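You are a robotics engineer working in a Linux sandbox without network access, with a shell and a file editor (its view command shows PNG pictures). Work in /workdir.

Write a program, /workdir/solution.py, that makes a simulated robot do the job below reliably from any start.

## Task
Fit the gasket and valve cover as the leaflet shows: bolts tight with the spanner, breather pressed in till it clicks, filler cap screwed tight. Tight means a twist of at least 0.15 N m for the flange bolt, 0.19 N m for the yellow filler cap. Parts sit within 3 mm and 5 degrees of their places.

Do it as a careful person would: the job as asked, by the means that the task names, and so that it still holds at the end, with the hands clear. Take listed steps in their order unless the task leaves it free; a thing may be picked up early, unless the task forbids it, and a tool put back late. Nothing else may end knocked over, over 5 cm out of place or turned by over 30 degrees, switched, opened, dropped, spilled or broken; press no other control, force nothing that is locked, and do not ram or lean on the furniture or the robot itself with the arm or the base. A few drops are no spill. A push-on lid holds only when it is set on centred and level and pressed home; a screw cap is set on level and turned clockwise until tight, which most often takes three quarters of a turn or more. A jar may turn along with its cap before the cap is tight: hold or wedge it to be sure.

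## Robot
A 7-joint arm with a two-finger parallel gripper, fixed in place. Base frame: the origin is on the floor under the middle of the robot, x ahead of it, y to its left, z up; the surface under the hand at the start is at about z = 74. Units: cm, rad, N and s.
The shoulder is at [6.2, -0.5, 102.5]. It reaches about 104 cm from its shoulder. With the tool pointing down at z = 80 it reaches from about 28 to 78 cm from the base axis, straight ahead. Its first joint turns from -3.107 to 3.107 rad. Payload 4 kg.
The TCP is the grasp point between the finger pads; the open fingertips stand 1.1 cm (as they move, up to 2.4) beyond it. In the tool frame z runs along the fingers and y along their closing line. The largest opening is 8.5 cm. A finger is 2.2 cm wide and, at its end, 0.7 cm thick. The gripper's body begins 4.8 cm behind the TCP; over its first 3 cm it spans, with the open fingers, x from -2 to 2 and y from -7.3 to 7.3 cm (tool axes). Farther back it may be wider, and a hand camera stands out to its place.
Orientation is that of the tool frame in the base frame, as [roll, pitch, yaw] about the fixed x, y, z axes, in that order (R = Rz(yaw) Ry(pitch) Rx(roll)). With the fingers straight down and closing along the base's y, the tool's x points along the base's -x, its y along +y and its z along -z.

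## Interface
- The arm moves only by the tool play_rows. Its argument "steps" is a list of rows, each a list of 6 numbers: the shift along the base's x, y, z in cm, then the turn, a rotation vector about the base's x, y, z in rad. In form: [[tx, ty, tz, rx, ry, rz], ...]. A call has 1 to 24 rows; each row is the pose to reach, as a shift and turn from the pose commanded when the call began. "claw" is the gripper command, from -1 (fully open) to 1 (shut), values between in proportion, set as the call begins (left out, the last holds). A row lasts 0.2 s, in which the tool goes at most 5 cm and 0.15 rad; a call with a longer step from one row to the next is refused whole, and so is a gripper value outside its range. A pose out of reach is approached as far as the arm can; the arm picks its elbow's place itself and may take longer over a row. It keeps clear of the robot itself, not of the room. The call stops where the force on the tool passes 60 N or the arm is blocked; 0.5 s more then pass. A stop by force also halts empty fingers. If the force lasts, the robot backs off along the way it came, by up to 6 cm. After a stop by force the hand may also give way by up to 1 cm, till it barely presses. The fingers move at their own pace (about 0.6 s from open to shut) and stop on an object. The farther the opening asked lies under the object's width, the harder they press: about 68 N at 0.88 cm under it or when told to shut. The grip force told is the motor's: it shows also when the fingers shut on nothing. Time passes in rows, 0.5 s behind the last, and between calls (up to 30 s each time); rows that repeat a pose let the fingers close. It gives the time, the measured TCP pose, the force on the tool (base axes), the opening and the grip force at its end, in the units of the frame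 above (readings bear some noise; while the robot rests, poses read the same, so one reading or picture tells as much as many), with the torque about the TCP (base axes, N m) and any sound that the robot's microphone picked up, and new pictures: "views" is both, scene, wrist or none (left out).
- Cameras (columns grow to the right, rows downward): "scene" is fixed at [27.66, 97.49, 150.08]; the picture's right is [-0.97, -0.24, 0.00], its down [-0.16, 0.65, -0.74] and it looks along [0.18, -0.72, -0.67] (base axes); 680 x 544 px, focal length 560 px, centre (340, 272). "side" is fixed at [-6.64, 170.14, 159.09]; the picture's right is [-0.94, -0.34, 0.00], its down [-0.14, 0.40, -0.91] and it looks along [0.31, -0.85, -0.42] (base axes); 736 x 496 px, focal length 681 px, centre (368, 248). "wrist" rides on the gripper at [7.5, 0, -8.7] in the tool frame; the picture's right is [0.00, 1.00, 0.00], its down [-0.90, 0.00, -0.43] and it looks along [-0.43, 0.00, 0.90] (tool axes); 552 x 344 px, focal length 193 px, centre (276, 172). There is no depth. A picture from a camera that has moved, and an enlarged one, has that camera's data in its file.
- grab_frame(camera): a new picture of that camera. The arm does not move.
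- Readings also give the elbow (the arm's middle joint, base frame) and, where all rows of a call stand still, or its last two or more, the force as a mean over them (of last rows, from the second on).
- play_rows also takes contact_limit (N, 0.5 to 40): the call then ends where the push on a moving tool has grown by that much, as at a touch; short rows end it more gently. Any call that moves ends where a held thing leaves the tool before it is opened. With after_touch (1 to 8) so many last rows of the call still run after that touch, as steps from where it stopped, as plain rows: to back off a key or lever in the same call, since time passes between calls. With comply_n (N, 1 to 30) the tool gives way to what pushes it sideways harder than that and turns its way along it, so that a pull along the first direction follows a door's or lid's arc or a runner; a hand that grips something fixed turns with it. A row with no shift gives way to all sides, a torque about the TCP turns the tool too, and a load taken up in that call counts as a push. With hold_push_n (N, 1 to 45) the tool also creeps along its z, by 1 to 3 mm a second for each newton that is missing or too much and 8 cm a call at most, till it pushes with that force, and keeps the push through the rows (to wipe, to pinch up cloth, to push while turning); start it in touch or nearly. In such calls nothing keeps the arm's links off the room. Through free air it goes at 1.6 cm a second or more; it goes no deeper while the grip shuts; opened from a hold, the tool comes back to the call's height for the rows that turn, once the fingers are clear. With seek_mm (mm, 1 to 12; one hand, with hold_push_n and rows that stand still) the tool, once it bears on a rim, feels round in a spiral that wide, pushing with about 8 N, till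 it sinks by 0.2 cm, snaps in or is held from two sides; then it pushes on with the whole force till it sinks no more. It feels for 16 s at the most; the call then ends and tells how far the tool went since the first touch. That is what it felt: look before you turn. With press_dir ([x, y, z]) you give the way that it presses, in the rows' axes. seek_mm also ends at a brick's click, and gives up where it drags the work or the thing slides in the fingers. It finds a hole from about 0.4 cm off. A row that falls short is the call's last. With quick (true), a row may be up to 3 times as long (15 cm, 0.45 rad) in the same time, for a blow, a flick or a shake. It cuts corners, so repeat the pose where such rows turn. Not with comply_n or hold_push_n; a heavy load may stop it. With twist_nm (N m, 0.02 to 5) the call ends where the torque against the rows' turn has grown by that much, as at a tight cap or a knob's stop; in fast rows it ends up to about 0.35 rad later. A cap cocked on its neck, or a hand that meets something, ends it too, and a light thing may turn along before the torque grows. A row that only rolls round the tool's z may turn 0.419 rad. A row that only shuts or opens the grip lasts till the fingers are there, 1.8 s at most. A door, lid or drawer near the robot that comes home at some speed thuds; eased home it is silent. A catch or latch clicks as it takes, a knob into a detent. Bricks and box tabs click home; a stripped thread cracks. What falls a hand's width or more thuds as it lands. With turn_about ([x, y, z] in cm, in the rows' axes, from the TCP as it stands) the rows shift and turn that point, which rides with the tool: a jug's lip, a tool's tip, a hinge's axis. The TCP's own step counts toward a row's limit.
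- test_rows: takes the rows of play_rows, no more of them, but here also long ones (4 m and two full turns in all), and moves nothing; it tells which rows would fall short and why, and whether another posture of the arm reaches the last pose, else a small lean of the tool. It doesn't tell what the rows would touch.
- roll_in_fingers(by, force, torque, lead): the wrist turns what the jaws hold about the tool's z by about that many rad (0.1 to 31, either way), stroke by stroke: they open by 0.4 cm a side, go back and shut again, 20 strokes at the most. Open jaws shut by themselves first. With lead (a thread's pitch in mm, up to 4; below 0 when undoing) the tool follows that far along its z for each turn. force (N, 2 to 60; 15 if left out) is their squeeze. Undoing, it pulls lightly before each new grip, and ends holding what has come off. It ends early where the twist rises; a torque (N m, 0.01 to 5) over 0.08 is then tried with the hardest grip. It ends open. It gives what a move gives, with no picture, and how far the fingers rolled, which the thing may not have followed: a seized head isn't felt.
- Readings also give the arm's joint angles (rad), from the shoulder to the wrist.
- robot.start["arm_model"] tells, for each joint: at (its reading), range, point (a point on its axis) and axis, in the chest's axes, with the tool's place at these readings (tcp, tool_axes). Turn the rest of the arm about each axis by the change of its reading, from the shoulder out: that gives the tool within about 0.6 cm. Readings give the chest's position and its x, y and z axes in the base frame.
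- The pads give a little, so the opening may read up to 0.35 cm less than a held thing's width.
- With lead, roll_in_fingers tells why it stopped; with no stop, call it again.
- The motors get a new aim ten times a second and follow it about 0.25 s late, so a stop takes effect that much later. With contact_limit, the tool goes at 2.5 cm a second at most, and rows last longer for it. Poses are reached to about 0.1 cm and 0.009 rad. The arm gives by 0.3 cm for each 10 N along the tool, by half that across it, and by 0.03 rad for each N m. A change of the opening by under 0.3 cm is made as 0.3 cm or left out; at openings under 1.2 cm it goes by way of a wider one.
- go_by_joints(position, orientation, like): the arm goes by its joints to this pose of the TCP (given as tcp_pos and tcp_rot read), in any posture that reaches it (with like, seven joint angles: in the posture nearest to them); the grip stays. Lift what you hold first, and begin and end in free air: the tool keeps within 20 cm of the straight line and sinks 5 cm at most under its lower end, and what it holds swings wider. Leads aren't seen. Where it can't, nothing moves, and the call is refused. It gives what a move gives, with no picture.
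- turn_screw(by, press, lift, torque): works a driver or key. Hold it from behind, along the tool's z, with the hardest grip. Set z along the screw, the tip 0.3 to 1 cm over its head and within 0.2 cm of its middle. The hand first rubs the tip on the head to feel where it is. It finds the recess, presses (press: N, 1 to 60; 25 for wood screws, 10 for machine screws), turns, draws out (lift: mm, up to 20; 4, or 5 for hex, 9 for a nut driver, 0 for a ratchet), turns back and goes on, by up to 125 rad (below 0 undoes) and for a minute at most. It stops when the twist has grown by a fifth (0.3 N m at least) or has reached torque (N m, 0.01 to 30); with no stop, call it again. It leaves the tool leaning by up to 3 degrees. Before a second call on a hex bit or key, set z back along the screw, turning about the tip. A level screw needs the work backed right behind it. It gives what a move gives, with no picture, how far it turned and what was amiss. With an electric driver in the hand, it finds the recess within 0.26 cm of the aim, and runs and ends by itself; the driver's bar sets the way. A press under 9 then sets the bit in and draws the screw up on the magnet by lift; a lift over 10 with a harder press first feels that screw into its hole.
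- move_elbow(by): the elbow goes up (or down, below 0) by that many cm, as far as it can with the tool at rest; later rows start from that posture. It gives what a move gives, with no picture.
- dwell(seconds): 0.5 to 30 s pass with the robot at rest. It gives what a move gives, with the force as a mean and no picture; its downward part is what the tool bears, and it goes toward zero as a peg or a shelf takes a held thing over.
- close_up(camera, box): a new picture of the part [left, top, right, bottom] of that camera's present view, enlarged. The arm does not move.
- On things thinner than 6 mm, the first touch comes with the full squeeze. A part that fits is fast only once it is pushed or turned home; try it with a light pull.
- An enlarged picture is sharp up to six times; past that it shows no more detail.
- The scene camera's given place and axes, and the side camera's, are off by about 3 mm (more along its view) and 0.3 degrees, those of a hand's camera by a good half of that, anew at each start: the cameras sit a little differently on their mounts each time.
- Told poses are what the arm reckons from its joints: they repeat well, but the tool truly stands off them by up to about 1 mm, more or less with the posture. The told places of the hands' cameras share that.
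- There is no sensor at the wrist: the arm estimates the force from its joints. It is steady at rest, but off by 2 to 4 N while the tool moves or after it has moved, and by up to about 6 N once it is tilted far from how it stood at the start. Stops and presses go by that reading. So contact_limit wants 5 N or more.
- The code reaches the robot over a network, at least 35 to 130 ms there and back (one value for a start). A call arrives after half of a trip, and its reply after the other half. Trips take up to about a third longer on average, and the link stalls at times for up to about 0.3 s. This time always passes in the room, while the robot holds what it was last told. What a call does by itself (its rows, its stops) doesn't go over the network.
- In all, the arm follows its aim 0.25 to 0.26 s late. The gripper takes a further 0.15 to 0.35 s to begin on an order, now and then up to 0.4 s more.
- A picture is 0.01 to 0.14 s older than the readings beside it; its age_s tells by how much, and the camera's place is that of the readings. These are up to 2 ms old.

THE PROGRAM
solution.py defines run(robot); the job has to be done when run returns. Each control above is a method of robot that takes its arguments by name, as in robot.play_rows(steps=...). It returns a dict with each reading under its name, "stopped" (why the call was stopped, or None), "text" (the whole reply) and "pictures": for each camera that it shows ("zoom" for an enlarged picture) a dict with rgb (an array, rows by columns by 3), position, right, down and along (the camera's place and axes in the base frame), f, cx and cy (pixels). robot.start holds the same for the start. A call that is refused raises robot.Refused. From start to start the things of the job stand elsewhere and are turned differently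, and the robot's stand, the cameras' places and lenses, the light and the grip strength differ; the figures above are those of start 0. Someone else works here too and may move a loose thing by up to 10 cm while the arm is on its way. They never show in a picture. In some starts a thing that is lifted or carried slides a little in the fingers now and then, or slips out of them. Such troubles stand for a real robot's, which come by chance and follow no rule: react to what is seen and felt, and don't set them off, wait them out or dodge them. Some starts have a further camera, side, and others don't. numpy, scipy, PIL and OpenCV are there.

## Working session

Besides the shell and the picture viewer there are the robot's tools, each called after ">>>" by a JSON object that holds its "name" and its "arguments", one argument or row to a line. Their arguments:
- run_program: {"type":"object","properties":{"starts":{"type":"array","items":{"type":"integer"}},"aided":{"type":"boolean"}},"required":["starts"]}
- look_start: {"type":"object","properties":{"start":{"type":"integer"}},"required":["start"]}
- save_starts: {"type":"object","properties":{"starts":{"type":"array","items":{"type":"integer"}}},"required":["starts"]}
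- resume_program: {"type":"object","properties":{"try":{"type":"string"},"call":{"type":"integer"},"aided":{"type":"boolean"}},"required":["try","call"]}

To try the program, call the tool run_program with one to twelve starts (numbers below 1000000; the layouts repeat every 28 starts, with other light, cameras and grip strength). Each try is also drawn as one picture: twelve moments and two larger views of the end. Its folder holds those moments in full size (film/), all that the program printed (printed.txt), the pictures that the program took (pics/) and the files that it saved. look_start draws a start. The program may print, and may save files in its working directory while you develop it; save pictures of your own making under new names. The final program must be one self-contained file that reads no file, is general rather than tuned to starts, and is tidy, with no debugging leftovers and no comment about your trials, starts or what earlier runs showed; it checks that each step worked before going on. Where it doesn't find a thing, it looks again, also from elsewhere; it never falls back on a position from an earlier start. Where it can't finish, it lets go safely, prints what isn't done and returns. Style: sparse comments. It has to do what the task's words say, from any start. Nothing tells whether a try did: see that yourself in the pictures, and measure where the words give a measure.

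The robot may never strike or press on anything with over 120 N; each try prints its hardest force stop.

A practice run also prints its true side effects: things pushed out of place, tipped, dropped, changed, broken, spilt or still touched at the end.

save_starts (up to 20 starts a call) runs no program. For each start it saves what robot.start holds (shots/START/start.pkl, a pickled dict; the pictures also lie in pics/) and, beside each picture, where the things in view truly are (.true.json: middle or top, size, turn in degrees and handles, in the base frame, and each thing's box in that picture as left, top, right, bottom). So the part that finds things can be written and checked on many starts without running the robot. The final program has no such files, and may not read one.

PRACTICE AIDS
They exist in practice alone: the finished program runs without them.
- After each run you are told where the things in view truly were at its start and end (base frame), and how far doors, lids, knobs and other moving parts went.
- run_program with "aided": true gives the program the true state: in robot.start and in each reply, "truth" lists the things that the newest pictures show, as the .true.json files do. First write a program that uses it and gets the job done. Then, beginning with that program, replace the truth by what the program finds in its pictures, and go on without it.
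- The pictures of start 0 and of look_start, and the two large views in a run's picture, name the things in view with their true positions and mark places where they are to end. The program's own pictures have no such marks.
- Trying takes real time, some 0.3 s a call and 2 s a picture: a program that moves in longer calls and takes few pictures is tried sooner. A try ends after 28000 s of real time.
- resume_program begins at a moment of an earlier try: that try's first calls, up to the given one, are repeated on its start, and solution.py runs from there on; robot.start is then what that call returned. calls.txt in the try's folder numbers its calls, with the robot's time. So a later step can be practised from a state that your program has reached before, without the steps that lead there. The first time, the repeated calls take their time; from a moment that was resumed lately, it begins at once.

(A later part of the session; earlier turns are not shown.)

```bash
cd /workdir && cat src/i_job.py
```

```text
# ---------------------------------------------------------------- the job

BOLT_TWIST, CAP_TWIST = 0.5, 0.6
BOLT_TIP = np.array([4.3, 0, 0])
THREAD, PITCH, CAP_PITCH = 0.55, 0.1, 0.4
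HEX_TOP, HEX_ACROSS = 0.83, 0.98
JAW_HEIGHT, JAW_THICK = 0.88, 0.48
STANDOFF, ENGAGED = 2.0, 0.25
NOTCH = np.radians(5)


def jaws_of(pose, up):
    """The frame of a spanner's jaws, whichever side of it is up: x out of their mouth, z towards up."""
    return pose * flat(ORIGIN, JAW_ANGLE) * (Pose() if pose.R[:, 2] @ up > 0 else OVER)


def jaws_at(centre, slope, yaw, off):
    """The jaws drawn off a bolt's centre, the shaft rising by slope."""
    return flat(centre - off * heading(yaw), yaw).turned(np.cross(Z, heading(yaw)) * slope, centre)


def stroke_start(first, corner):
    """The earliest yaw of a swing at which the jaws fit a head that has a corner at that bearing."""
    return first + 0.05 - (first + 0.05 - corner) % (np.pi / 3)


class Job:
    def __init__(self, robot):
        self.arm = Arm(robot)
        self.bench = Bench(self.arm)
        self.hand = Hand(self.arm, self.bench)
        self.spanner_way, self.corners, self.jaw_height, self.cap_turns = None, {}, JAW_HEIGHT, 0.0

    @property
    def mouths(self):
        return self.bench.fitted[cover][0](np.column_stack([BOLT_HOLES, np.full(len(BOLT_HOLES), BOSS_HEIGHT)]))

    def fix(self, part, thing, seat):
        self.bench.loose[part].remove(thing)
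        self.bench.fitted[part].append(seat)

    def unfix(self, part, why):
        self.bench.lost[part] = self.bench.fitted[part].pop().p
        return Trouble("the %s %s" % (part.name, why))

    def seat(self, part):
        return self.bench.head.shifted(GASKET_THICK * Z * (part is cover))

    def seated(self, part):
        """Looks whether the gasket or the cover lies on its seat, and takes note."""
        bench, seat = self.bench, self.seat(part)
        bench.loose[part], bench.fitted[part] = [seat], []
        bench.lost.pop(part, None)
        views = bench.ear_views(seat.shifted(BOSS_HEIGHT * Z * (part is cover)))
        free = Fit(views, part.shape, seat, (0.5, 0.5, 0.3, 0.05, 0.05, 0.03), 0.5, finest=0.15).pose
        level = Fit(views, part.shape, flat(free.p, free.yaw).at_height(seat.p[2]), FLAT_FREEDOM, 0.2, finest=0.15)
        say('laid', part.name, seat.inv() * free, seat.inv() * level.pose, level.quality, coloured(views, part, seat), part.apart(level.pose, seat), part.apart(free, level.pose), dev_err(part, level.pose), tru(part.name))  # DEV
        there = level.quality > 0.45 and coloured(views, part, level.pose) > 0.5
        if there and part.apart(level.pose, seat) < 0.25 and part.apart(free, level.pose) < 0.45:
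            self.fix(part, seat, level.pose)
        return bool(bench.fitted[part])

    def fell_home(self, part):
        return np.linalg.norm((self.bench.lost.get(part, ORIGIN) - self.bench.head.p)[:2]) < 3 and self.seated(part)

    def lay_gasket(self):
        hand, seat = self.hand, self.seat(gasket)
        if self.fell_home(gasket):
            return
        hand.take(gasket, towards([seat.shifted(Z)]))
        hand.carry([seat.shifted(Z)])
        goal = seat * Pose(0.7 * Z, rot(np.cross(seat.inv()(self.arm.pose.p) * X, Z) * 0.013))
        hand.steer(goal.shifted(Z))
        hand.lower(goal, 6)
        hand.release(2.0)
        if not self.seated(gasket):
            raise Trouble("the gasket does not lie on its seat")

    def lay_cover(self):
        hand, seat = self.hand, self.seat(cover)
        if self.fell_home(cover):
            return
        hand.take(cover, towards([seat]))
        hand.carry([seat])
        hand.steer(seat.shifted(Z))
        left = hand.lower(seat, 10)
        say('lower', left)  # DEV
        hand.release(hand.width + 2.2)
        if not self.seated(cover):
            raise Trouble("the cover does not lie on its seat")

    def stand_over(self, point, yaws, widths, skip, rise):
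        """Brings the open fingers over point, as upright as the arm can; returns the pose with their tips on it."""
        arm, obstacles = self.arm, self.bench.obstacles(skip)
        back = np.cross(heading(bearing(point - SHOULDER)), Z)
        for lean in np.arange(0, 0.3, 0.02):
            poses = [down(point + Z * fingertip(widths[0]), yaw).turned(back * lean, point) for yaw in yaws]
            way = easiest(poses, Pose(), obstacles, widths, rise=rise)
            if way:
                say('over', lean, way[2])  # DEV
                arm.grip(widths[1])
                self.bench.go(way[1].shifted(rise * Z), way[2])
                return way[1]
        raise Trouble("the hand cannot get over a part")

    def feel_in(self):
        self.arm.play([self.arm.aim] * 3, hold_push_n=8, seek_mm=5, press_dir=[0, 0, -1])
        last()  # DEV
        self.hand.check()

    def withdraw(self, width):
        """Lets go of an upright part and backs off it."""
        self.arm.grip(width)
        return self.hand.release(width, Z - 3 * self.arm.pose.R[:, 2])

    def insert_bolt(self, k):
        arm, bench, hand, mouth = self.arm, self.bench, self.hand, self.mouths[k]
        goals, standing = upright_at(mouth + 3.0 * Z), Pose(mouth + THREAD * Z, UPRIGHT)
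        if np.linalg.norm((bench.lost.get(bolt, ORIGIN) - mouth)[:2]) < 3 and bench.look(mouth, 20):
            if Fit([arm.snap(mouth, margin=2.5)], BOLT_HEAD, standing, (0.4, 0.3, 0.3, 0.4, 0, 0), 0.4).quality > 0.5:
                del bench.lost[bolt]
                return bench.fitted[bolt].append(standing)
        hand.take(bolt, towards(goals, 2.0))
        goal = hand.carry(goals, 2.0, 3.0)
        hand.steer(goal.shifted(1.6 * Z), BOLT_TIP)
        say('aim', dev_err(bolt, hand.thing), (hand.thing(BOLT_TIP) - mouth))  # DEV
        if hand.lower(goal, 6, beyond=0) > 0.5:
            say('SEEK', hand.thing(BOLT_TIP) - mouth)  # DEV
            self.feel_in()
            if hand.thing.p[2] - goal.p[2] > 1.0 or np.linalg.norm((hand.thing.p - mouth)[:2]) > 0.7:
                raise Trouble("the bolt did not go into its hole")
        self.fix(bolt, self.withdraw(2.6), standing)

    def run_down(self, k):
        """Turns a bolt in with a light grip, only as far as it runs freely."""
        arm, bolts, mouth = self.arm, self.bench.fitted[bolt], self.mouths[k]
        bolts[k] = Pose(mouth, UPRIGHT).at_height(bolts[k].p[2])
        pose = self.stand_over(bolts[k].p + 0.3 * Z, [bearing(mouth - SHOULDER) + 0.52], (HEX_ACROSS, 2.2), bolts[k], 2.0)
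        upright, stops = pose.R[2, 2] < -0.9999, 0
        if arm.settle(pose, contact_limit=10):
            raise Trouble("the fingers did not get round the bolt's head")
        if arm.grip(HEX_ACROSS - 0.4) < HEX_ACROSS - 0.2:
            raise self.unfix(bolt, "does not stand in its hole")
        arm.grip(2.2)
        for _ in range(8 if upright else 50):
            stop = arm.call("roll_in_fingers", by=10.4 if upright else 1.05, force=7, torque=0.06, lead=10 * PITCH)
            rolled = arm.reply["fingers rolled"]
            say('rolled', rolled, bool(stop))  # DEV
            sunk = min(rolled / (2 * np.pi) * PITCH, bolts[k].p[2] - mouth[2])
            bolts[k], pose = bolts[k].shifted(-sunk * Z), pose.shifted(-sunk * Z)
            stops = stops + 1 if stop and rolled < 0.7 else int(bool(stop))
            if stops == 2:
                break
            arm.settle(down(pose.p, arm.pose.yaw) if upright else pose, turn=0.14)
        arm.shift(2 * Z, contact_limit=25)
        fit = Fit([arm.snap(mouth, margin=2)], BOLT_HEAD, Pose(mouth, UPRIGHT), (0.5, 0.06, 0.06, 0.4, 0, 0), 0.4)  # DEV
        say('down', bolts[k].p - mouth, fit.pose.p - mouth, fit.quality, dev_err(bolt, Pose(mouth, UPRIGHT)))  # DEV
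        if stops < 2:
            raise Trouble("the bolt does not run down")
        bolts[k] = Pose(mouth, UPRIGHT)

    def fit_bolt(self, k):
        if len(self.bench.fitted[bolt]) == k:
            self.insert_bolt(k)
            if k == 0:
                self.seated(cover)
        if not self.bench.fitted[cover]:
            self.lay_cover()
        self.run_down(k)

    def swing_of(self, k, held, obstacles):
        """The best stretch through which the spanner can turn a bolt, as (cost, slope, first yaw, last yaw); or None."""
        centre, tool = self.mouths[k] + JAW_HEIGHT * Z, jaws_of(held, -Z).inv()
        shaft = carried((tool * held).shifted(-0.23 * Z), balls(np.arange(-15.5, -1.9, 0.5), [-0.4, 0.4], [0], 0.38))
        swings = []
        for slope in (0.06, 0.13, 0.22):
            ways = []
            for yaw in np.arange(0, 2 * np.pi - 0.01, NOTCH):
                way = True
                for jaws in (jaws_at(centre, slope, yaw, off) for off in (0, STANDOFF)):
                    way = (way and obstacles.gaps(carried(jaws, shaft)).min() > 0
                           and ease(jaws * tool, obstacles, (1.0,), 2.0, 0.25))
                ways.append(way)
            for i, notches in product(range(len(ways)), (14, 13, 11, 9, 7, 5)):
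                swing, first, end = (ways * 2)[i:i + notches + 1], (i + notches) * NOTCH, i * NOTCH
                if (all(swing) and np.abs(np.diff([way[1] for way in swing], axis=0)).max() < 1.2
                        and stroke_start(first, self.corners.get(k, first)) > end + 1.5 * NOTCH):
                    cost = max(way[0] for way in swing) + 5 * slope + 14 - notches + 8 * (notches < 13)
                    swings.append((cost, slope, first, end))
            if swings and min(swings)[0] < 6:
                break
        return min(swings, default=None)

    def take_spanner(self, k):
        def onward(hold, obstacles):
            swings = [self.swing_of(n, hold.held, obstacles) for n in range(k, bolt.count)]
            return swings[0] and np.mean([swing[0] if swing else 25 for swing in swings])

        if self.spanner_way is None:
            self.spanner_way = sum((pose.R[:, 0] for pose in self.bench.loose[spanner]), ORIGIN)
        self.hand.take(spanner, onward)

    def return_spanner(self):
        bench, hand = self.bench, self.hand
        places = list(hand.free_places(spanner, None, None))
        if hand.part:
            hand.put_down([place for place in places if place.R[:, 0] @ self.spanner_way >= 0])
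        for _ in range(3):
            thing = bench.locate(spanner, *bench.loose[spanner])
            if min(spanner.apart(thing, place) for place in places) < 2:
                return
            if not hand.move_aside(spanner, thing):
                break
        raise Trouble("the spanner is not back on its rest")

    def wielding(self, jaws):
        """The tool pose that puts the spanner's jaws there."""
        return jaws * jaws_of(self.hand.held, -Z).inv()

    def twist(self, centre):
        return self.arm.torque[2] + np.cross(self.arm.pose.p - centre, self.arm.force)[2] / 100

    def bring_spanner(self, k):
        """Brings the spanner's jaws before a bolt; returns their slope and the yaws between which they can swing."""
        hand = self.hand
        for _ in range(5):
            planned = hand.planned
            swing = hand.part and self.swing_of(k, planned, self.bench.obstacles())
            if not swing or spanner.apart(planned, hand.gripped) > 2.5:
                if hand.part:
                    hand.let_go()
                self.take_spanner(k)
                continue
            _, slope, first, end = swing
            say('swing', np.array(swing))  # DEV
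            jaws = jaws_at(self.mouths[k] + self.jaw_height * Z, slope, (first + end) / 2, STANDOFF)
            goal = hand.hover([self.wielding(jaws) * hand.held], 0.0, 2.0)
            hand.watch()
            if hand.planned is planned and not hand.steer(goal):
                return slope, first, end
        raise Trouble("the spanner cannot be brought to a bolt")

    def sight_bolt(self, k):
        """Sees the jaws and the bolt's head in one picture; returns the head's middle and the bearing of a corner."""
        hand, mouth = self.hand, self.mouths[k]
        for _ in range(2):
            hand.check()
            view = self.arm.snap([hand.thing.p, mouth + JAW_HEIGHT * Z], margin=1.4)
            head = Fit([view], BOLT_HEAD, Pose(mouth, UPRIGHT), (0, 0.3, 0.3, 0.3, 0, 0), 0.35)
            if hand.sight([view]) and head.quality > 0.4:
                return head.pose.p + self.jaw_height * Z, hexagon(view, head.pose.p + HEX_TOP * Z, HEX_ACROSS)
            hand.watch()
        raise Trouble("the spanner's jaws are not seen before the bolt")

    def feel_height(self, k, jaws, yaw):
        """Rests the jaws' tips on the bolt's boss, since pictures tell their height only roughly."""
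        arm, hand, boss = self.arm, self.hand, self.mouths[k][2]
        tips, over = np.array([0.8, 0, -JAW_THICK]), jaws(yaw, 1.45)
        resting = self.wielding(over.shifted((boss - over(tips)[2]) * Z)) * hand.held
        arm.shift(0.7 * Z)
        hand.steer(resting.shifted(0.9 * Z))
        hand.lower(resting, 6, beyond=0.5)
        touched = arm.pose
        arm.shift(0.5 * Z)
        arm.line(self.wielding(jaws(yaw, STANDOFF).shifted(0.2 * Z)))
        self.sight_bolt(k)
        self.jaw_height = JAW_HEIGHT - 0.05 + np.clip(jaws_of(touched * hand.held, Z)(tips)[2] - boss, -0.3, 0.5)
        say('felt', self.jaw_height)  # DEV

    def engage(self, jaws, yaw):
        """Slides the jaws onto the head, swaying them from side to side where they butt on it."""
        arm, home = self.arm, self.wielding(jaws(yaw, ENGAGED))
        self.hand.steer(self.wielding(jaws(yaw, 1.6)) * self.hand.held)
        for sway in (0, 0.2, -0.3, 0.4):
            if sway:
                pressed, aside = arm.pose.shifted(0.25 * heading(yaw)), sway * np.cross(Z, heading(yaw))
                arm.play([pressed.shifted(aside * np.sin(a)) for a in np.linspace(0, 2 * np.pi, 22)], contact_limit=20)
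            arm.line(home, step=0.2, contact_limit=10)
            say('engage', sway, jaws(yaw, 0).R.T @ (arm.pose.p - home.p), arm.force)  # DEV
            self.hand.check()
            if np.linalg.norm(arm.pose.p - home.p) < 0.3:
                return True
        return False

    def stroke(self, jaws, yaw, end):
        """Turns the bolt until it is tight or the swing ends; returns the yaw reached, and whether it is tight."""
        twists = [0.0] * 3
        for yaw in np.linspace(yaw, end, int((yaw - end) / NOTCH) + 2)[1:]:
            self.arm.play([self.wielding(jaws(yaw, ENGAGED))] * 3, twist_nm=0.8)
            twists.append(self.twist(jaws(yaw, 0).p))
            tight = max(np.mean(twists[-3:]), twists[-1] / (1.2 if yaw == end else 2)) >= BOLT_TWIST
            if tight:
                break
        say('stroke', np.degrees([yaw, end]), np.round(twists[3:], 2))  # DEV
        yaw += 0.02 + 0.08 * np.clip(twists[-1], 0, 1)
        self.arm.play([self.wielding(jaws(yaw, ENGAGED))] * 3)
        return yaw, tight

    def tighten(self, k):
        """Takes strokes until two in a row, each with the spanner set on anew, meet the full twist."""
        arm, hand = self.arm, self.hand
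        planned, firm = False, 0
        for n in range(16):
            if planned is not hand.planned:
                slope, first, end = self.bring_spanner(k)
                planned, yaw = hand.planned, (first + end) / 2
            centre, self.corners[k] = self.sight_bolt(k)
            start = stroke_start(first, self.corners[k])
            if start < end + 1.5 * NOTCH:
                planned = False
                arm.shift(2 * Z)
                continue
            back = np.r_[np.linspace(yaw, start, 14), start]
            if arm.play([self.wielding(jaws_at(centre, slope, a, STANDOFF)) for a in back]):
                hand.check()
                raise Trouble("the spanner was stopped beside the bolt")
            centre, corner = self.sight_bolt(k)
            yaw = start + np.clip(wrap(corner - start, np.pi / 3) / 2, -0.05, 0.05)
            say('hex', centre - self.mouths[k], np.degrees([start, yaw]))  # DEV
            jaws = partial(jaws_at, centre, slope)
            engaged = self.engage(jaws, yaw)
            if engaged:
                yaw, tight = self.stroke(jaws, yaw, end)
                firm = firm + 1 if tight else 0
            arm.line(self.wielding(jaws(yaw, STANDOFF)), step=0.4)
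            if firm == 2:
                arm.shift(2 * Z)
                return
            if not engaged or not firm and n % 4 == 3 or DEV.get('feel'):  # DEV
                self.feel_height(k, jaws, yaw)  # DEV
                continue  # DEV
            if not engaged or not firm and n % 4 == 3:
                self.feel_height(k, jaws, yaw)
        raise Trouble("the bolt did not come tight")

    def press(self):
        """Pushes down in small steps until the breather clicks or the push is as hard as it may be."""
        arm, start = self.arm, self.arm.force[2]
        for _ in range(20):
            if "snap" in arm.heard or arm.force[2] - start > 46 or arm.play([arm.aim.shifted(-0.15 * Z)] * 3):
                break
        say('pressed', arm.heard, arm.force[2] - start, tru('breather'))  # DEV
        arm.shift(Z * 0.012 * max(arm.force[2] - start, 0), step=0.2)

    def insert_breather(self):
        arm, hand = self.arm, self.hand
        goals = upright_at(self.bench.fitted[cover][0](GROMMET))
        hand.take(breather, towards(goals))
        goal = hand.carry(goals, rise=3.0)
        hand.steer(goal.shifted(1.6 * Z), 1.2 * X)
        say('aim', dev_err(breather, hand.thing))  # DEV
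        arm.heard = ""
        if hand.lower(goal, 6) > 1.1:
            self.feel_in()
        say('left', hand.thing.p - goal.p)  # DEV
        if hand.thing.p[2] - goal.p[2] > 1.15 or np.linalg.norm((hand.thing.p - goal.p)[:2]) > 0.7:
            raise Trouble("the breather did not go into its grommet")
        self.press()
        say("at", hand.thing.p - goal.p)  # DEV
        self.fix(breather, self.withdraw(hand.width + 1.4), goal)

    def fit_breather(self):
        """Presses the breather in from the grip, and from above where it has not clicked by then."""
        arm, fitted = self.arm, self.bench.fitted[breather]
        if not fitted:
            self.insert_breather()
        if "snap" in arm.heard and not DEV.get('top'):  # DEV
            return  # DEV
        arm.heard = ""  # DEV
        if "snap" not in arm.heard:
            tip = fitted[0](-3.4 * X)
            pose = self.stand_over(tip, bearing(tip - SHOULDER) + np.array([0, 1.5, -1.5]), (0, 0), fitted[0], 2.0)
            arm.line(pose.shifted(-0.4 * Z), step=0.15, contact_limit=8)
            if arm.pose.p[2] > pose.p[2] - 0.3:
                self.press()
            height = arm.pose.p[2] - pose.p[2]
            say('top press', height)  # DEV
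            arm.shift(2 * Z)
            if "snap" not in arm.heard and not -0.25 < height < 0.12:
                raise self.unfix(breather, "did not click in")

    def set_cap(self):
        hand = self.hand
        goals = [flat(self.bench.fitted[cover][0](FILLER - 0.2 * Z), yaw) for yaw in np.arange(12) * np.pi / 6]
        hand.take(cap, towards(goals, rise=2.0))
        goal = hand.carry(goals, rise=2.0)
        hand.steer(goal.shifted(0.7 * Z))
        left = hand.lower(goal, 6)
        say('aim', dev_err(cap, hand.thing), left)  # DEV
        self.fix(cap, hand.release(hand.width + 1.4, 2.8 * Z), goal)
        self.cap_turns = 0.0

    def wind_cap(self, sense):
        """Turns the cap by its rib through one stroke, clockwise for a sense of 1; returns whether it came tight."""
        arm, fitted, twist = self.arm, self.bench.fitted[cap], 0.0
        arm.roll_to(1.07 * sense + wrap(arm.roll - 1.07 * sense, np.pi))
        if abs(arm.grip(0) - 1.2) > 0.3:
            raise self.unfix(cap, "is not on its neck")
        start = arm.roll
        if arm.roll_to(-sense * np.pi / 2, **(dict(hold_push_n=6, twist_nm=0.5) if sense > 0 else {})):
            last()  # DEV
            for _ in range(8):
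                arm.play([arm.aim.turned(-0.02 * Z)] * 3)
                twist = arm.torque[2]
                if twist >= CAP_TWIST:
                    break
            arm.play([arm.pose] * 2)
        last(); say('wound', start - arm.roll, float(twist), tru('cap'))  # DEV
        self.cap_turns += (start - arm.roll) / (2 * np.pi)
        height = self.bench.fitted[cover][0](FILLER)[2] - 0.25 - CAP_PITCH * np.clip(self.cap_turns, 0, 1.5)
        fitted[0] = flat(arm.pose.p, arm.pose.yaw).at_height(height)
        arm.grip(5.6)
        arm.line(down(fitted[0].p + (2.35 + fingertip(1.2)) * Z, arm.aim.yaw))
        return twist >= CAP_TWIST

    def fit_cap(self):
        arm, fitted = self.arm, self.bench.fitted[cap]
        if not fitted:
            self.set_cap()
        first = bearing(fitted[0].p - SHOULDER) + 1.07
        yaw = first + wrap(fitted[0].yaw - first, np.pi)
        if arm.settle(self.stand_over(fitted[0].p + 2.35 * Z, [yaw], (1.2, 5.6), fitted[0], 1.8), contact_limit=10):
            raise self.unfix(cap, "does not sit level")
        if not any(self.wind_cap(1) for _ in range(7)):
            raise self.unfix(cap, "does not come tight")
        if self.cap_turns < 0.5:
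            for _ in range(3):
                self.wind_cap(-1)
            raise self.unfix(cap, "went on askew")
        arm.shift(2.2 * Z)

    def stand_clear(self):
        self.bench.look(self.bench.top([-10, 0, 0]), 42, self.bench.head.yaw)

    def steps(self):
        bolts = range(bolt.count)
        return ([("find the cylinder head", self.bench.find_head), ("find the parts", self.bench.survey),
                 ("lay the gasket", self.lay_gasket), ("lay the cover", self.lay_cover)]
                + [("put in bolt %d" % (k + 1), partial(self.fit_bolt, k)) for k in bolts]
                + [("tighten bolt %d" % (k + 1), partial(self.tighten, k)) for k in bolts]
                + [("put the spanner back", self.return_spanner), ("press the breather in", self.fit_breather),
                   ("screw the filler cap on", self.fit_cap)])

    def attempt(self, name, step, tries=8):
        """Does a step, getting clear and beginning it anew after each mishap; returns whether it was done."""
        while tries > 0:
            for action in (step, self.hand.let_go):
                try:
                    action()
                except (Trouble, self.arm.robot.Refused) as trouble:
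                    print("%s: %s" % (name, trouble))
                    dev_trouble(name, trouble)  # DEV
                    tries -= 4 if isinstance(trouble, Missing) else 1
                else:
                    if action is step:
                        return True
        return False


def run(robot):
    robot = DevRobot(robot)  # DEV
    job = Job(robot)
    steps = job.steps()
    steps = dev_steps(job, steps)  # DEV
    undone, halted = [], False
    for name, step in steps:
        if halted or not job.attempt(name, step):
            undone.append(name)
            halted = halted or "spanner" not in name or job.hand.part is not None
    if job.bench.leaflet and job.hand.part is None:
        job.attempt("stand clear", job.stand_clear)
    print("Not done: " + ", ".join(undone) if undone else "Done.")
    dev_end(undone)  # DEV
```

```bash
cd /workdir && cat src/a_base.py src/b_arm.py
```

```text
from contextlib import suppress
from functools import lru_cache, partial
from itertools import islice, product

import numpy as np
import cv2
from scipy.optimize import least_squares, minimize
from scipy.ndimage import gaussian_filter
from scipy.spatial import ConvexHull
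from scipy.spatial.transform import Rotation

X, Y, Z = np.eye(3)
ORIGIN = np.zeros(3)


# ---------------------------------------------------------------- geometry

def unit(v):
    v = np.asarray(v, float)
    return v / np.linalg.norm(v, axis=-1, keepdims=True)


def wrap(a, period=2 * np.pi):
    return (a + period / 2) % period - period / 2


def rot(v):
    return cv2.Rodrigues(np.asarray(v, float))[0]


def rotvec(R):
    return Rotation.from_matrix(R).as_rotvec()


def heading(a):
    return np.array([np.cos(a), np.sin(a), 0.0])


def bearing(v):
    return float(np.arctan2(v[1], v[0]))


class Pose:
    def __init__(self, p=(0, 0, 0), R=None):
        self.p = np.array(p, float)
        self.R = np.eye(3) if R is None else np.array(R, float)

    def __mul__(self, other):
        return Pose(self(other.p), self.R @ other.R)

    def __call__(self, points):
        return np.asarray(points, float) @ self.R.T + self.p

    def inv(self):
        return Pose(-self.R.T @ self.p, self.R.T)

    def shifted(self, d):
        return Pose(self.p + d, self.R)

    def at_height(self, z):
        return Pose([self.p[0], self.p[1], z], self.R)

    def turned(self, v, about=None):
        about = self.p if about is None else np.asarray(about, float)
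        R = rot(v)
        return Pose(about + R @ (self.p - about), R @ self.R)

    @property
    def yaw(self):
        return bearing(self.R[:, 0])


def flat(p, yaw):
    return Pose(p, rot(Z * yaw))


def down(p, yaw):
    """Fingers straight down, the hand camera standing out towards yaw."""
    x = heading(yaw)
    return Pose(p, np.column_stack([x, np.cross(-Z, x), -Z]))


class View:
    def __init__(self, picture, correction=None):
        axes = np.column_stack([picture[k] for k in ("right", "down", "along")])
        u, _, vt = np.linalg.svd(axes)
        self.told = Pose(picture["position"], u @ vt)
        self.pose = self.told if correction is None else self.told * correction
        self.f = float(picture["f"])
        self.c = np.array([picture["cx"], picture["cy"]], float) - 0.5
        self.rgb = np.ascontiguousarray(picture["rgb"], dtype=np.uint8)
        self.size = np.array(self.rgb.shape[1::-1])

    def project(self, points):
        q = (np.asarray(points, float) - self.pose.p) @ self.pose.R
        return self.c + self.f * q[..., :2] / np.maximum(q[..., 2:], 0.1)

    def ray(self, uv):
        q = (np.asarray(uv, float) - self.c) / self.f
        return unit(np.concatenate([q, np.ones_like(q[..., :1])], -1) @ self.pose.R.T)

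    def on_level(self, uv, z):
        d = self.ray(uv)
        return self.pose.p + d * (z - self.pose.p[2]) / d[..., 2:]

    def inside(self, uv, margin=0):
        return np.all((uv >= margin) & (uv <= self.size - 1 - margin), axis=-1)

    def plan(self, frame, half, step):
        """The picture redrawn on the xy plane of frame: columns along x, rows along y."""
        xs, ys = (np.arange(-round(h / step), round(h / step) + 1) * step for h in half)
        gx, gy = np.meshgrid(xs, ys)
        uv = self.project(frame(np.stack([gx, gy, 0 * gx], -1))).astype(np.float32)
        return cv2.remap(self.rgb, uv[..., 0], uv[..., 1], cv2.INTER_LINEAR), self.inside(uv)


# ---------------------------------------------------------------- the arm's shape

SHOULDER = np.array([6.0, 0.0, 102.47])
UPPER_ARM = np.array([0.0, -1.18, 42.07])
FOREARM = np.array([0.0, 1.30, 31.44])
HAND_LENGTH = 30.94
JOINT_LOW = np.array([-3.05, -2.19, -3.05, 0.08, -3.05, -2.04, -3.05])
JOINT_HIGH = np.array([3.05, 2.19, 3.05, 2.53, 3.05, 2.04, 3.05])
LEVERS = np.array([70, 70, 40, 50, 35, 35, 12])
FULLY_OPEN = 8.5
GIVE = 0.03  # cm for each newton along the tool


class Trouble(Exception):
    """A step went wrong and may be tried again."""


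class Missing(Trouble):
    """A thing was looked for all over, in vain."""


def fingertip(width):
    """How far the fingertips stand beyond the TCP at this opening."""
    return np.sqrt(5.71 ** 2 - (width / 2 - 0.62) ** 2) - 3.32


def forward(q):
    R = rot(Z * q[0]) @ rot(Y * q[1])
    elbow = SHOULDER + R @ UPPER_ARM
    R = R @ rot(-Z * q[2]) @ rot(Y * q[3])
    wrist = elbow + R @ FOREARM
    R = R @ rot(-Z * q[4]) @ rot(Y * q[5]) @ rot(Z * (np.pi - q[6]))
    return elbow, wrist, Pose(wrist + R[:, 2] * HAND_LENGTH, R)


def inverse(pose, swivel):
    """The postures that reach pose with the third joint at swivel."""
    w = pose.p - pose.R[:, 2] * HAND_LENGTH - SHOULDER
    twist = rot(-Z * swivel)
    u = UPPER_ARM @ twist
    k = (w @ w - u @ u - FOREARM @ FOREARM) / 2 - u[1] * FOREARM[1]
    k /= FOREARM[2] * np.hypot(u[0], u[2])
    if abs(k) > 1:
        return []
    bend = np.arctan2(u[0], u[2]) + np.arccos(k)
    lower = twist @ rot(Y * bend)
    v = UPPER_ARM + lower @ FOREARM
    out = w[0] ** 2 + w[1] ** 2 - v[1] ** 2
    if out <= 0:
        return []
    q1 = bearing(w) - np.arctan2(v[1], np.sqrt(out))
    q2 = np.arctan2(np.sqrt(out), w[2]) - np.arctan2(v[0], v[2])
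    W = (rot(Z * q1) @ rot(Y * q2) @ lower).T @ pose.R
    q5, q6 = -np.arctan2(W[1, 2], W[0, 2]), np.arccos(np.clip(W[2, 2], -1, 1))
    q7 = np.pi - np.arctan2(W[2, 1], -W[2, 0])
    return [wrap(np.array([q1, q2, swivel, bend, q5 + flip, sign * q6, q7 + flip]))
            for flip, sign in ((0, 1), (np.pi, -1))]


def slack(q):
    return min((q - JOINT_LOW).min(), (JOINT_HIGH - q).min())


def awkwardness(q):
    room = np.minimum(q - JOINT_LOW, JOINT_HIGH - q)
    return (0.6 * abs(q[2]) + 12 * np.sum(np.maximum(0.45 - room, 0) ** 2)
            + 30 * max(0.3 - abs(q[5]), 0) ** 2 + 0.15 * abs(q[4]))


def posture(pose, margin=0.12):
    """The easiest posture for pose, or None."""
    best = None
    for swivel in (0, 0.35, -0.35, 0.7, -0.7, 1.1, -1.1):
        if best is not None and awkwardness(best) < 0.6 * abs(swivel):
            break
        for q in inverse(pose, swivel):
            if slack(q) > margin and (best is None or awkwardness(q) < awkwardness(best)):
                best = q
    return best


def follow(q, poses, margin=0.06):
    """The posture after passing through poses from q, or None where a joint runs out."""
    for pose in poses:
        options = inverse(pose, q[2])
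        if not options:
            return None
        nearest = min(options, key=lambda o: np.abs(o - q).max())
        if np.abs(nearest - q).max() > 1.0 or slack(nearest) < margin:
            return None
        q = nearest
    return q


def straightened(q0, q1, depth=3):
    """Postures on from q0 to q1, between which joint moves keep the tool near the straight line."""
    q, aim = (q0 + q1) / 2, (forward(q0)[2].p + forward(q1)[2].p) / 2
    if not depth or (np.linalg.norm(forward(q)[2].p - aim) < 3.5 and np.abs(q1 - q0)[:6].max() < 1.5):
        return [q1]
    for _ in range(5):
        p = forward(q)[2].p
        J = np.column_stack([(forward(q + 1e-4 * e)[2].p - p) / 1e-4 for e in np.eye(7)])
        q = np.clip(q + J.T @ np.linalg.solve(J @ J.T + 30 * np.eye(3), aim - p), JOINT_LOW + 0.2, JOINT_HIGH - 0.2)
    return straightened(q0, q, depth - 1) + straightened(q, q1, depth - 1)


def between(a, b, n):
    d, v = b.p - a.p, rotvec(b.R @ a.R.T)
    return [a.turned(v * k / n).shifted(d * k / n) for k in range(1, n + 1)]


def stepped(a, b, step, turn):
    n = max(np.linalg.norm(b.p - a.p) / step, np.linalg.norm(rotvec(b.R @ a.R.T)) / turn, 1)
    return between(a, b, int(np.ceil(n)))


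def balls(xs, ys, zs, radius):
    points = np.stack(np.meshgrid(xs, ys, zs), -1).reshape(-1, 3)
    return np.column_stack([points, np.full(len(points), radius)])


def carried(pose, spheres):
    return np.column_stack([pose(spheres[:, :3]), spheres[:, 3]])


HAND_BODY = np.vstack([
    balls([0], [-2, 0, 2], [-6.8], 2.1), balls([0], [0], [-9.5, -12], 4.0),
    balls([0], [0], [-16, -20, -24, -28], 4.9), balls([8.1], [0], [-10], 2.1),
    balls([5.5], [0], [-11.3], 1.2), balls([-5], [0], [-9.4, -11], 2.2),
    balls([5.5], [-3, 0, 3], [-16.5, -19], 2.6)])


@lru_cache(maxsize=64)
def hand_spheres(width):
    """Spheres (x, y, z, radius) that fill the hand, in the tool frame."""
    h, tip, sides = width / 2, fingertip(width), np.array([-1, 1])
    knuckle, hinge = np.array([h + 2.5, tip - 5.0]), np.array([5.5 + 0.25 * h, -6.4])
    parts = [HAND_BODY,
             balls(np.linspace(-0.77, 0.77, 5), sides * (h + 0.33), tip - np.arange(0.33, 3.8, 0.45), 0.33),
             balls([-0.4, 0.4], sides * (h + 0.95), tip - np.arange(1.05, 4, 0.5), 0.37),
             balls([-1.2, 0, 1.2], sides * (h + 0.8), [tip - 4.5, tip - 5.7], 0.8)]
    for t in np.linspace(0, 1, 5):
        y, z = knuckle + t * (hinge - knuckle)
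        parts.append(balls(sides * (0.6 + 0.4 * t), sides * y, [z], 0.85 + 0.25 * t))
    parts.append(balls([-0.8, 0.8], sides * (4.5 + 0.35 * h), [-8.2], 1.4))
    return np.vstack(parts)


class Boxes:
    """Obstacles, each given as a frame and two opposite corners in it."""

    def __init__(self, items):
        self.centre = np.array([f((np.array(lo) + hi) / 2) for f, lo, hi in items])
        self.half = np.array([(np.array(hi) - lo) / 2 for _, lo, hi in items])
        self.R = np.array([f.R for f, _, _ in items])

    def gaps(self, spheres):
        d = np.abs((spheres[None, :, :3] - self.centre[:, None]) @ self.R) - self.half[:, None]
        d = np.linalg.norm(np.maximum(d, 0), axis=2) + np.minimum(d.max(2), 0)
        return d.min(0) - spheres[:, 3]

    def hit(self, origin, rays):
        """How far each ray goes till it meets a box, and which box that is."""
        depth, which = np.full(rays.shape[:-1], np.inf), np.full(rays.shape[:-1], -1)
        for k, (centre, half, R) in enumerate(zip(self.centre, self.half, self.R)):
            slope = 1 / (rays @ R + 1e-9)
            middle, reach = (centre - origin) @ R * slope, half * np.abs(slope)
            enter, leave = (middle - reach).max(-1), (middle + reach).min(-1)
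            nearer = (enter > 0) & (enter <= leave) & (enter < depth)
            depth[nearer], which[nearer] = enter[nearer], k
        return depth, which

    def to_arm(self, q, spheres):
        elbow, wrist, tool = forward(q)
        links = np.column_stack([np.linspace(elbow, wrist, 7), np.full(7, 6.0)])
        return self.gaps(np.vstack([carried(tool, spheres), links])).min()


# ---------------------------------------------------------------- moving and looking

class Arm:
    def __init__(self, robot):
        self.robot, self.heard, self.dropped = robot, "", False
        self.note(robot.start)
        self.aim = self.pose
        self.cameras = {name: View(p) for name, p in robot.start["pictures"].items()}
        self.told_mount = self.pose.inv() * self.cameras["wrist"].told
        self.correction = {name: Pose() for name in self.cameras}
        self.gain = {name: np.ones(3) for name in self.cameras}

    @property
    def mount(self):
        return self.told_mount * self.correction["wrist"]

    def note(self, reply):
        self.reply = reply
        self.pose = Pose(reply["tcp_pos"], Rotation.from_euler("xyz", reply["tcp_rot"]).as_matrix())
        self.q = np.array(reply["joint angles"])
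        self.opening = reply["opening"]
        self.heard += reply["text"].partition("heard:")[2].partition("\n")[0]
        self.dropped |= "left the tool" in reply["text"]
        self.force, self.torque = np.array(reply["ft_force"]), np.array(reply["torque"])
        return reply

    def call(self, name, **arguments):
        reply = self.note(getattr(self.robot, name)(**arguments))
        self.aim = self.pose
        return reply["stopped"]

    def play(self, poses, **options):
        """Runs through poses, one to a row where they are near enough; returns why it stopped, or None."""
        poses = [p for a, b in zip([self.aim] + poses, poses) for p in stepped(a, b, 4.5, 0.14)]
        for first in range(0, len(poses), 24):
            part = poses[first:first + 24]
            steps = [np.r_[p.p - self.aim.p, rotvec(p.R @ self.aim.R.T)].tolist() for p in part]
            reply = self.note(self.robot.play_rows(steps=steps, **options))
            self.aim = part[-1]
            short = "out of reach" in reply["text"]
            if reply["stopped"] or short or "seek_mm" in options:
                self.aim = self.pose
            elif "hold_push_n" in options:
                self.aim = self.aim.at_height(self.pose.p[2] - GIVE * options["hold_push_n"])
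            if reply["stopped"] or short:
                return reply["stopped"] or "out of reach"
        return None

    def line(self, goal, step=2.5, turn=0.12, **options):
        return self.play(stepped(self.aim, goal, step, turn) + [goal], **options)

    def shift(self, d, **options):
        return self.line(self.aim.shifted(d), **options)

    def lift(self, goal, **options):
        """Rises to goal in as many pulls as it takes: at full stretch the shoulder barely lifts a load."""
        for _ in range(5):
            stop = self.line(goal, **options)
            if not stop or "blocked" not in stop:
                return stop
        return None

    @property
    def roll(self):
        """The upright hand's yaw, counted from where its camera points away from the shoulder."""
        return wrap(self.pose.yaw - bearing(self.pose.p - SHOULDER))

    def roll_to(self, roll, **options):
        angles = np.linspace(0, roll - self.roll, int(abs(roll - self.roll) / 0.138) + 2)
        return self.play([self.aim.turned(Z * a) for a in np.r_[angles[1:], angles[-1]]], **options)

    def settle(self, goal, tip=(0, 0, 2), **options):
        """Goes to goal and trims the aim until the point tip of the tool is there."""
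        stop = self.line(goal, **options)
        for _ in range(2):
            miss = goal(tip) - self.pose(tip)
            if stop or np.abs(miss).max() < 0.06:
                break
            stop = self.play([self.aim.shifted(np.clip(miss, -0.2, 0.2))] * 2)
        return stop

    def grip(self, width):
        self.play([self.aim] * 3, claw=float(np.clip(1 - 2 * width / FULLY_OPEN, -1, 1)))
        return self.opening

    def swing(self, goal, q):
        angles = Rotation.from_matrix(goal.R).as_euler("xyz")
        try:
            stop = self.call("go_by_joints", position=goal.p.tolist(), orientation=angles.tolist(), like=q.tolist())
            self.aim = self.pose if stop else goal
        except self.robot.Refused as refusal:
            say("refused", refusal, self.q, q)  # DEV
            way = np.linspace(self.q, q, int(np.abs(q - self.q).sum() / 0.04) + 2)
            stop = self.play([forward(at)[2] for at in way[1:]] + [goal], contact_limit=25)
        if stop:
            raise Trouble("the arm was stopped on its way: %s" % stop)

    def route(self, goal, q, obstacles, spheres):
        """A clear way that rises at either end as far as needed, as (first pose, postures, last pose); or None."""
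        def raised(pose, at, height):
            inwards = -heading(bearing(pose.p - SHOULDER))
            for pull in (0, 0.25, -0.25, 0.6):
                up = pose.shifted(height * (Z + pull * inwards))
                there = follow(at, between(pose, up, 3), 0.02) if height else at
                if there is not None:
                    return height, up, there, obstacles.to_arm(there, spheres)
            return None

        starts, ends = ([r for r in (raised(p, at, h) for h in (0, 5, 10, 16, 24, 32)) if r]
                        for p, at in ((self.aim, self.q), (goal, q)))
        routes = sorted(((a, b) for a in starts for b in ends), key=lambda r: r[0][0] + r[1][0])
        for (_, start, q0, gap0), (_, end, q1, gap1) in routes:
            stops = straightened(q0, q1)
            way = [at for a, b in zip([q0] + stops, stops)
                   for at in np.linspace(a, b, int((np.abs(b - a) * LEVERS).max() / 2) + 2)]
            gone = 0.3 * np.arange(len(way))
            wanted = np.minimum(3.0, np.minimum(gap0 + gone, gap1 + gone[::-1]) - 0.3)
            if all(obstacles.to_arm(at, spheres) >= gap for at, gap in zip(way, wanted)):
                return start, stops if np.abs(q1 - q0).max() > 0.25 else [], end
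        return None

    def go(self, goal, obstacles, q, load=np.zeros((0, 4))):
        """Travels to goal, to arrive in the posture q."""
        spheres = np.vstack([hand_spheres(round(self.opening, 1)), load])
        for _ in range(3):
            route = self.route(goal, q, obstacles, spheres)
            if route or self.shift(4 * Z, contact_limit=25):
                break
        if not route:
            raise Trouble("there is no clear way for the arm")
        start, stops, end = route
        if start.p[2] > self.aim.p[2] + 1 and self.lift(start):
            raise Trouble("the arm could not rise")
        for at in stops:
            self.swing(end if at is stops[-1] else forward(at)[2], at)
        if not stops and self.line(end) or end.p[2] > goal.p[2] + 1 and self.line(goal):
            raise Trouble("the arm was stopped on its way")
        if np.linalg.norm(self.pose.p - goal.p) > 0.5 or np.linalg.norm(rotvec(self.pose.R @ goal.R.T)) > 0.05:
            raise Trouble("the arm did not reach its pose")

    def snap(self, points, camera="wrist", margin=0.0):
        """An enlarged picture that shows the points with margin (cm) around them."""
        view = self.cameras[camera]
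        view.pose = self.pose * self.mount if camera == "wrist" else view.told * self.correction[camera]
        points = np.atleast_2d(points)
        uv = np.clip(view.project(points) + 0.5, 0, view.size)
        pad = margin * view.f / max(((points - view.pose.p) @ view.pose.R[:, 2]).min(), 3)
        low, high = uv.min(0) - pad, uv.max(0) + pad
        half = view.size * np.clip(((high - low) / view.size).max(), 1 / 6, 1) / 2
        middle = np.clip((low + high) / 2, half, view.size - half)
        box = [int(round(v)) for v in np.r_[middle - half, middle + half]]
        reply = self.robot.close_up(camera=camera, box=box)
        view = View(reply["pictures"]["zoom"], self.correction[camera])
        view.rgb = np.clip(view.rgb * self.gain[camera], 0, 255).astype(np.uint8)
        view.tool, view.opening = self.pose, self.opening
        dev_picture(reply, view, camera)  # DEV
        return view

    def eye(self, target, distance, yaw, tilt):
        """The tool pose from which the hand camera sees target clear of the fingers, tilted from straight above."""
        ahead = 0.14
        sight = np.array([-np.sin(ahead), 0, np.cos(ahead)])
        pose = down(ORIGIN, yaw).turned(np.cross(heading(yaw), Z) * ahead).turned(tilt)
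        return pose.shifted(target - pose(self.mount.p + distance * sight))
```

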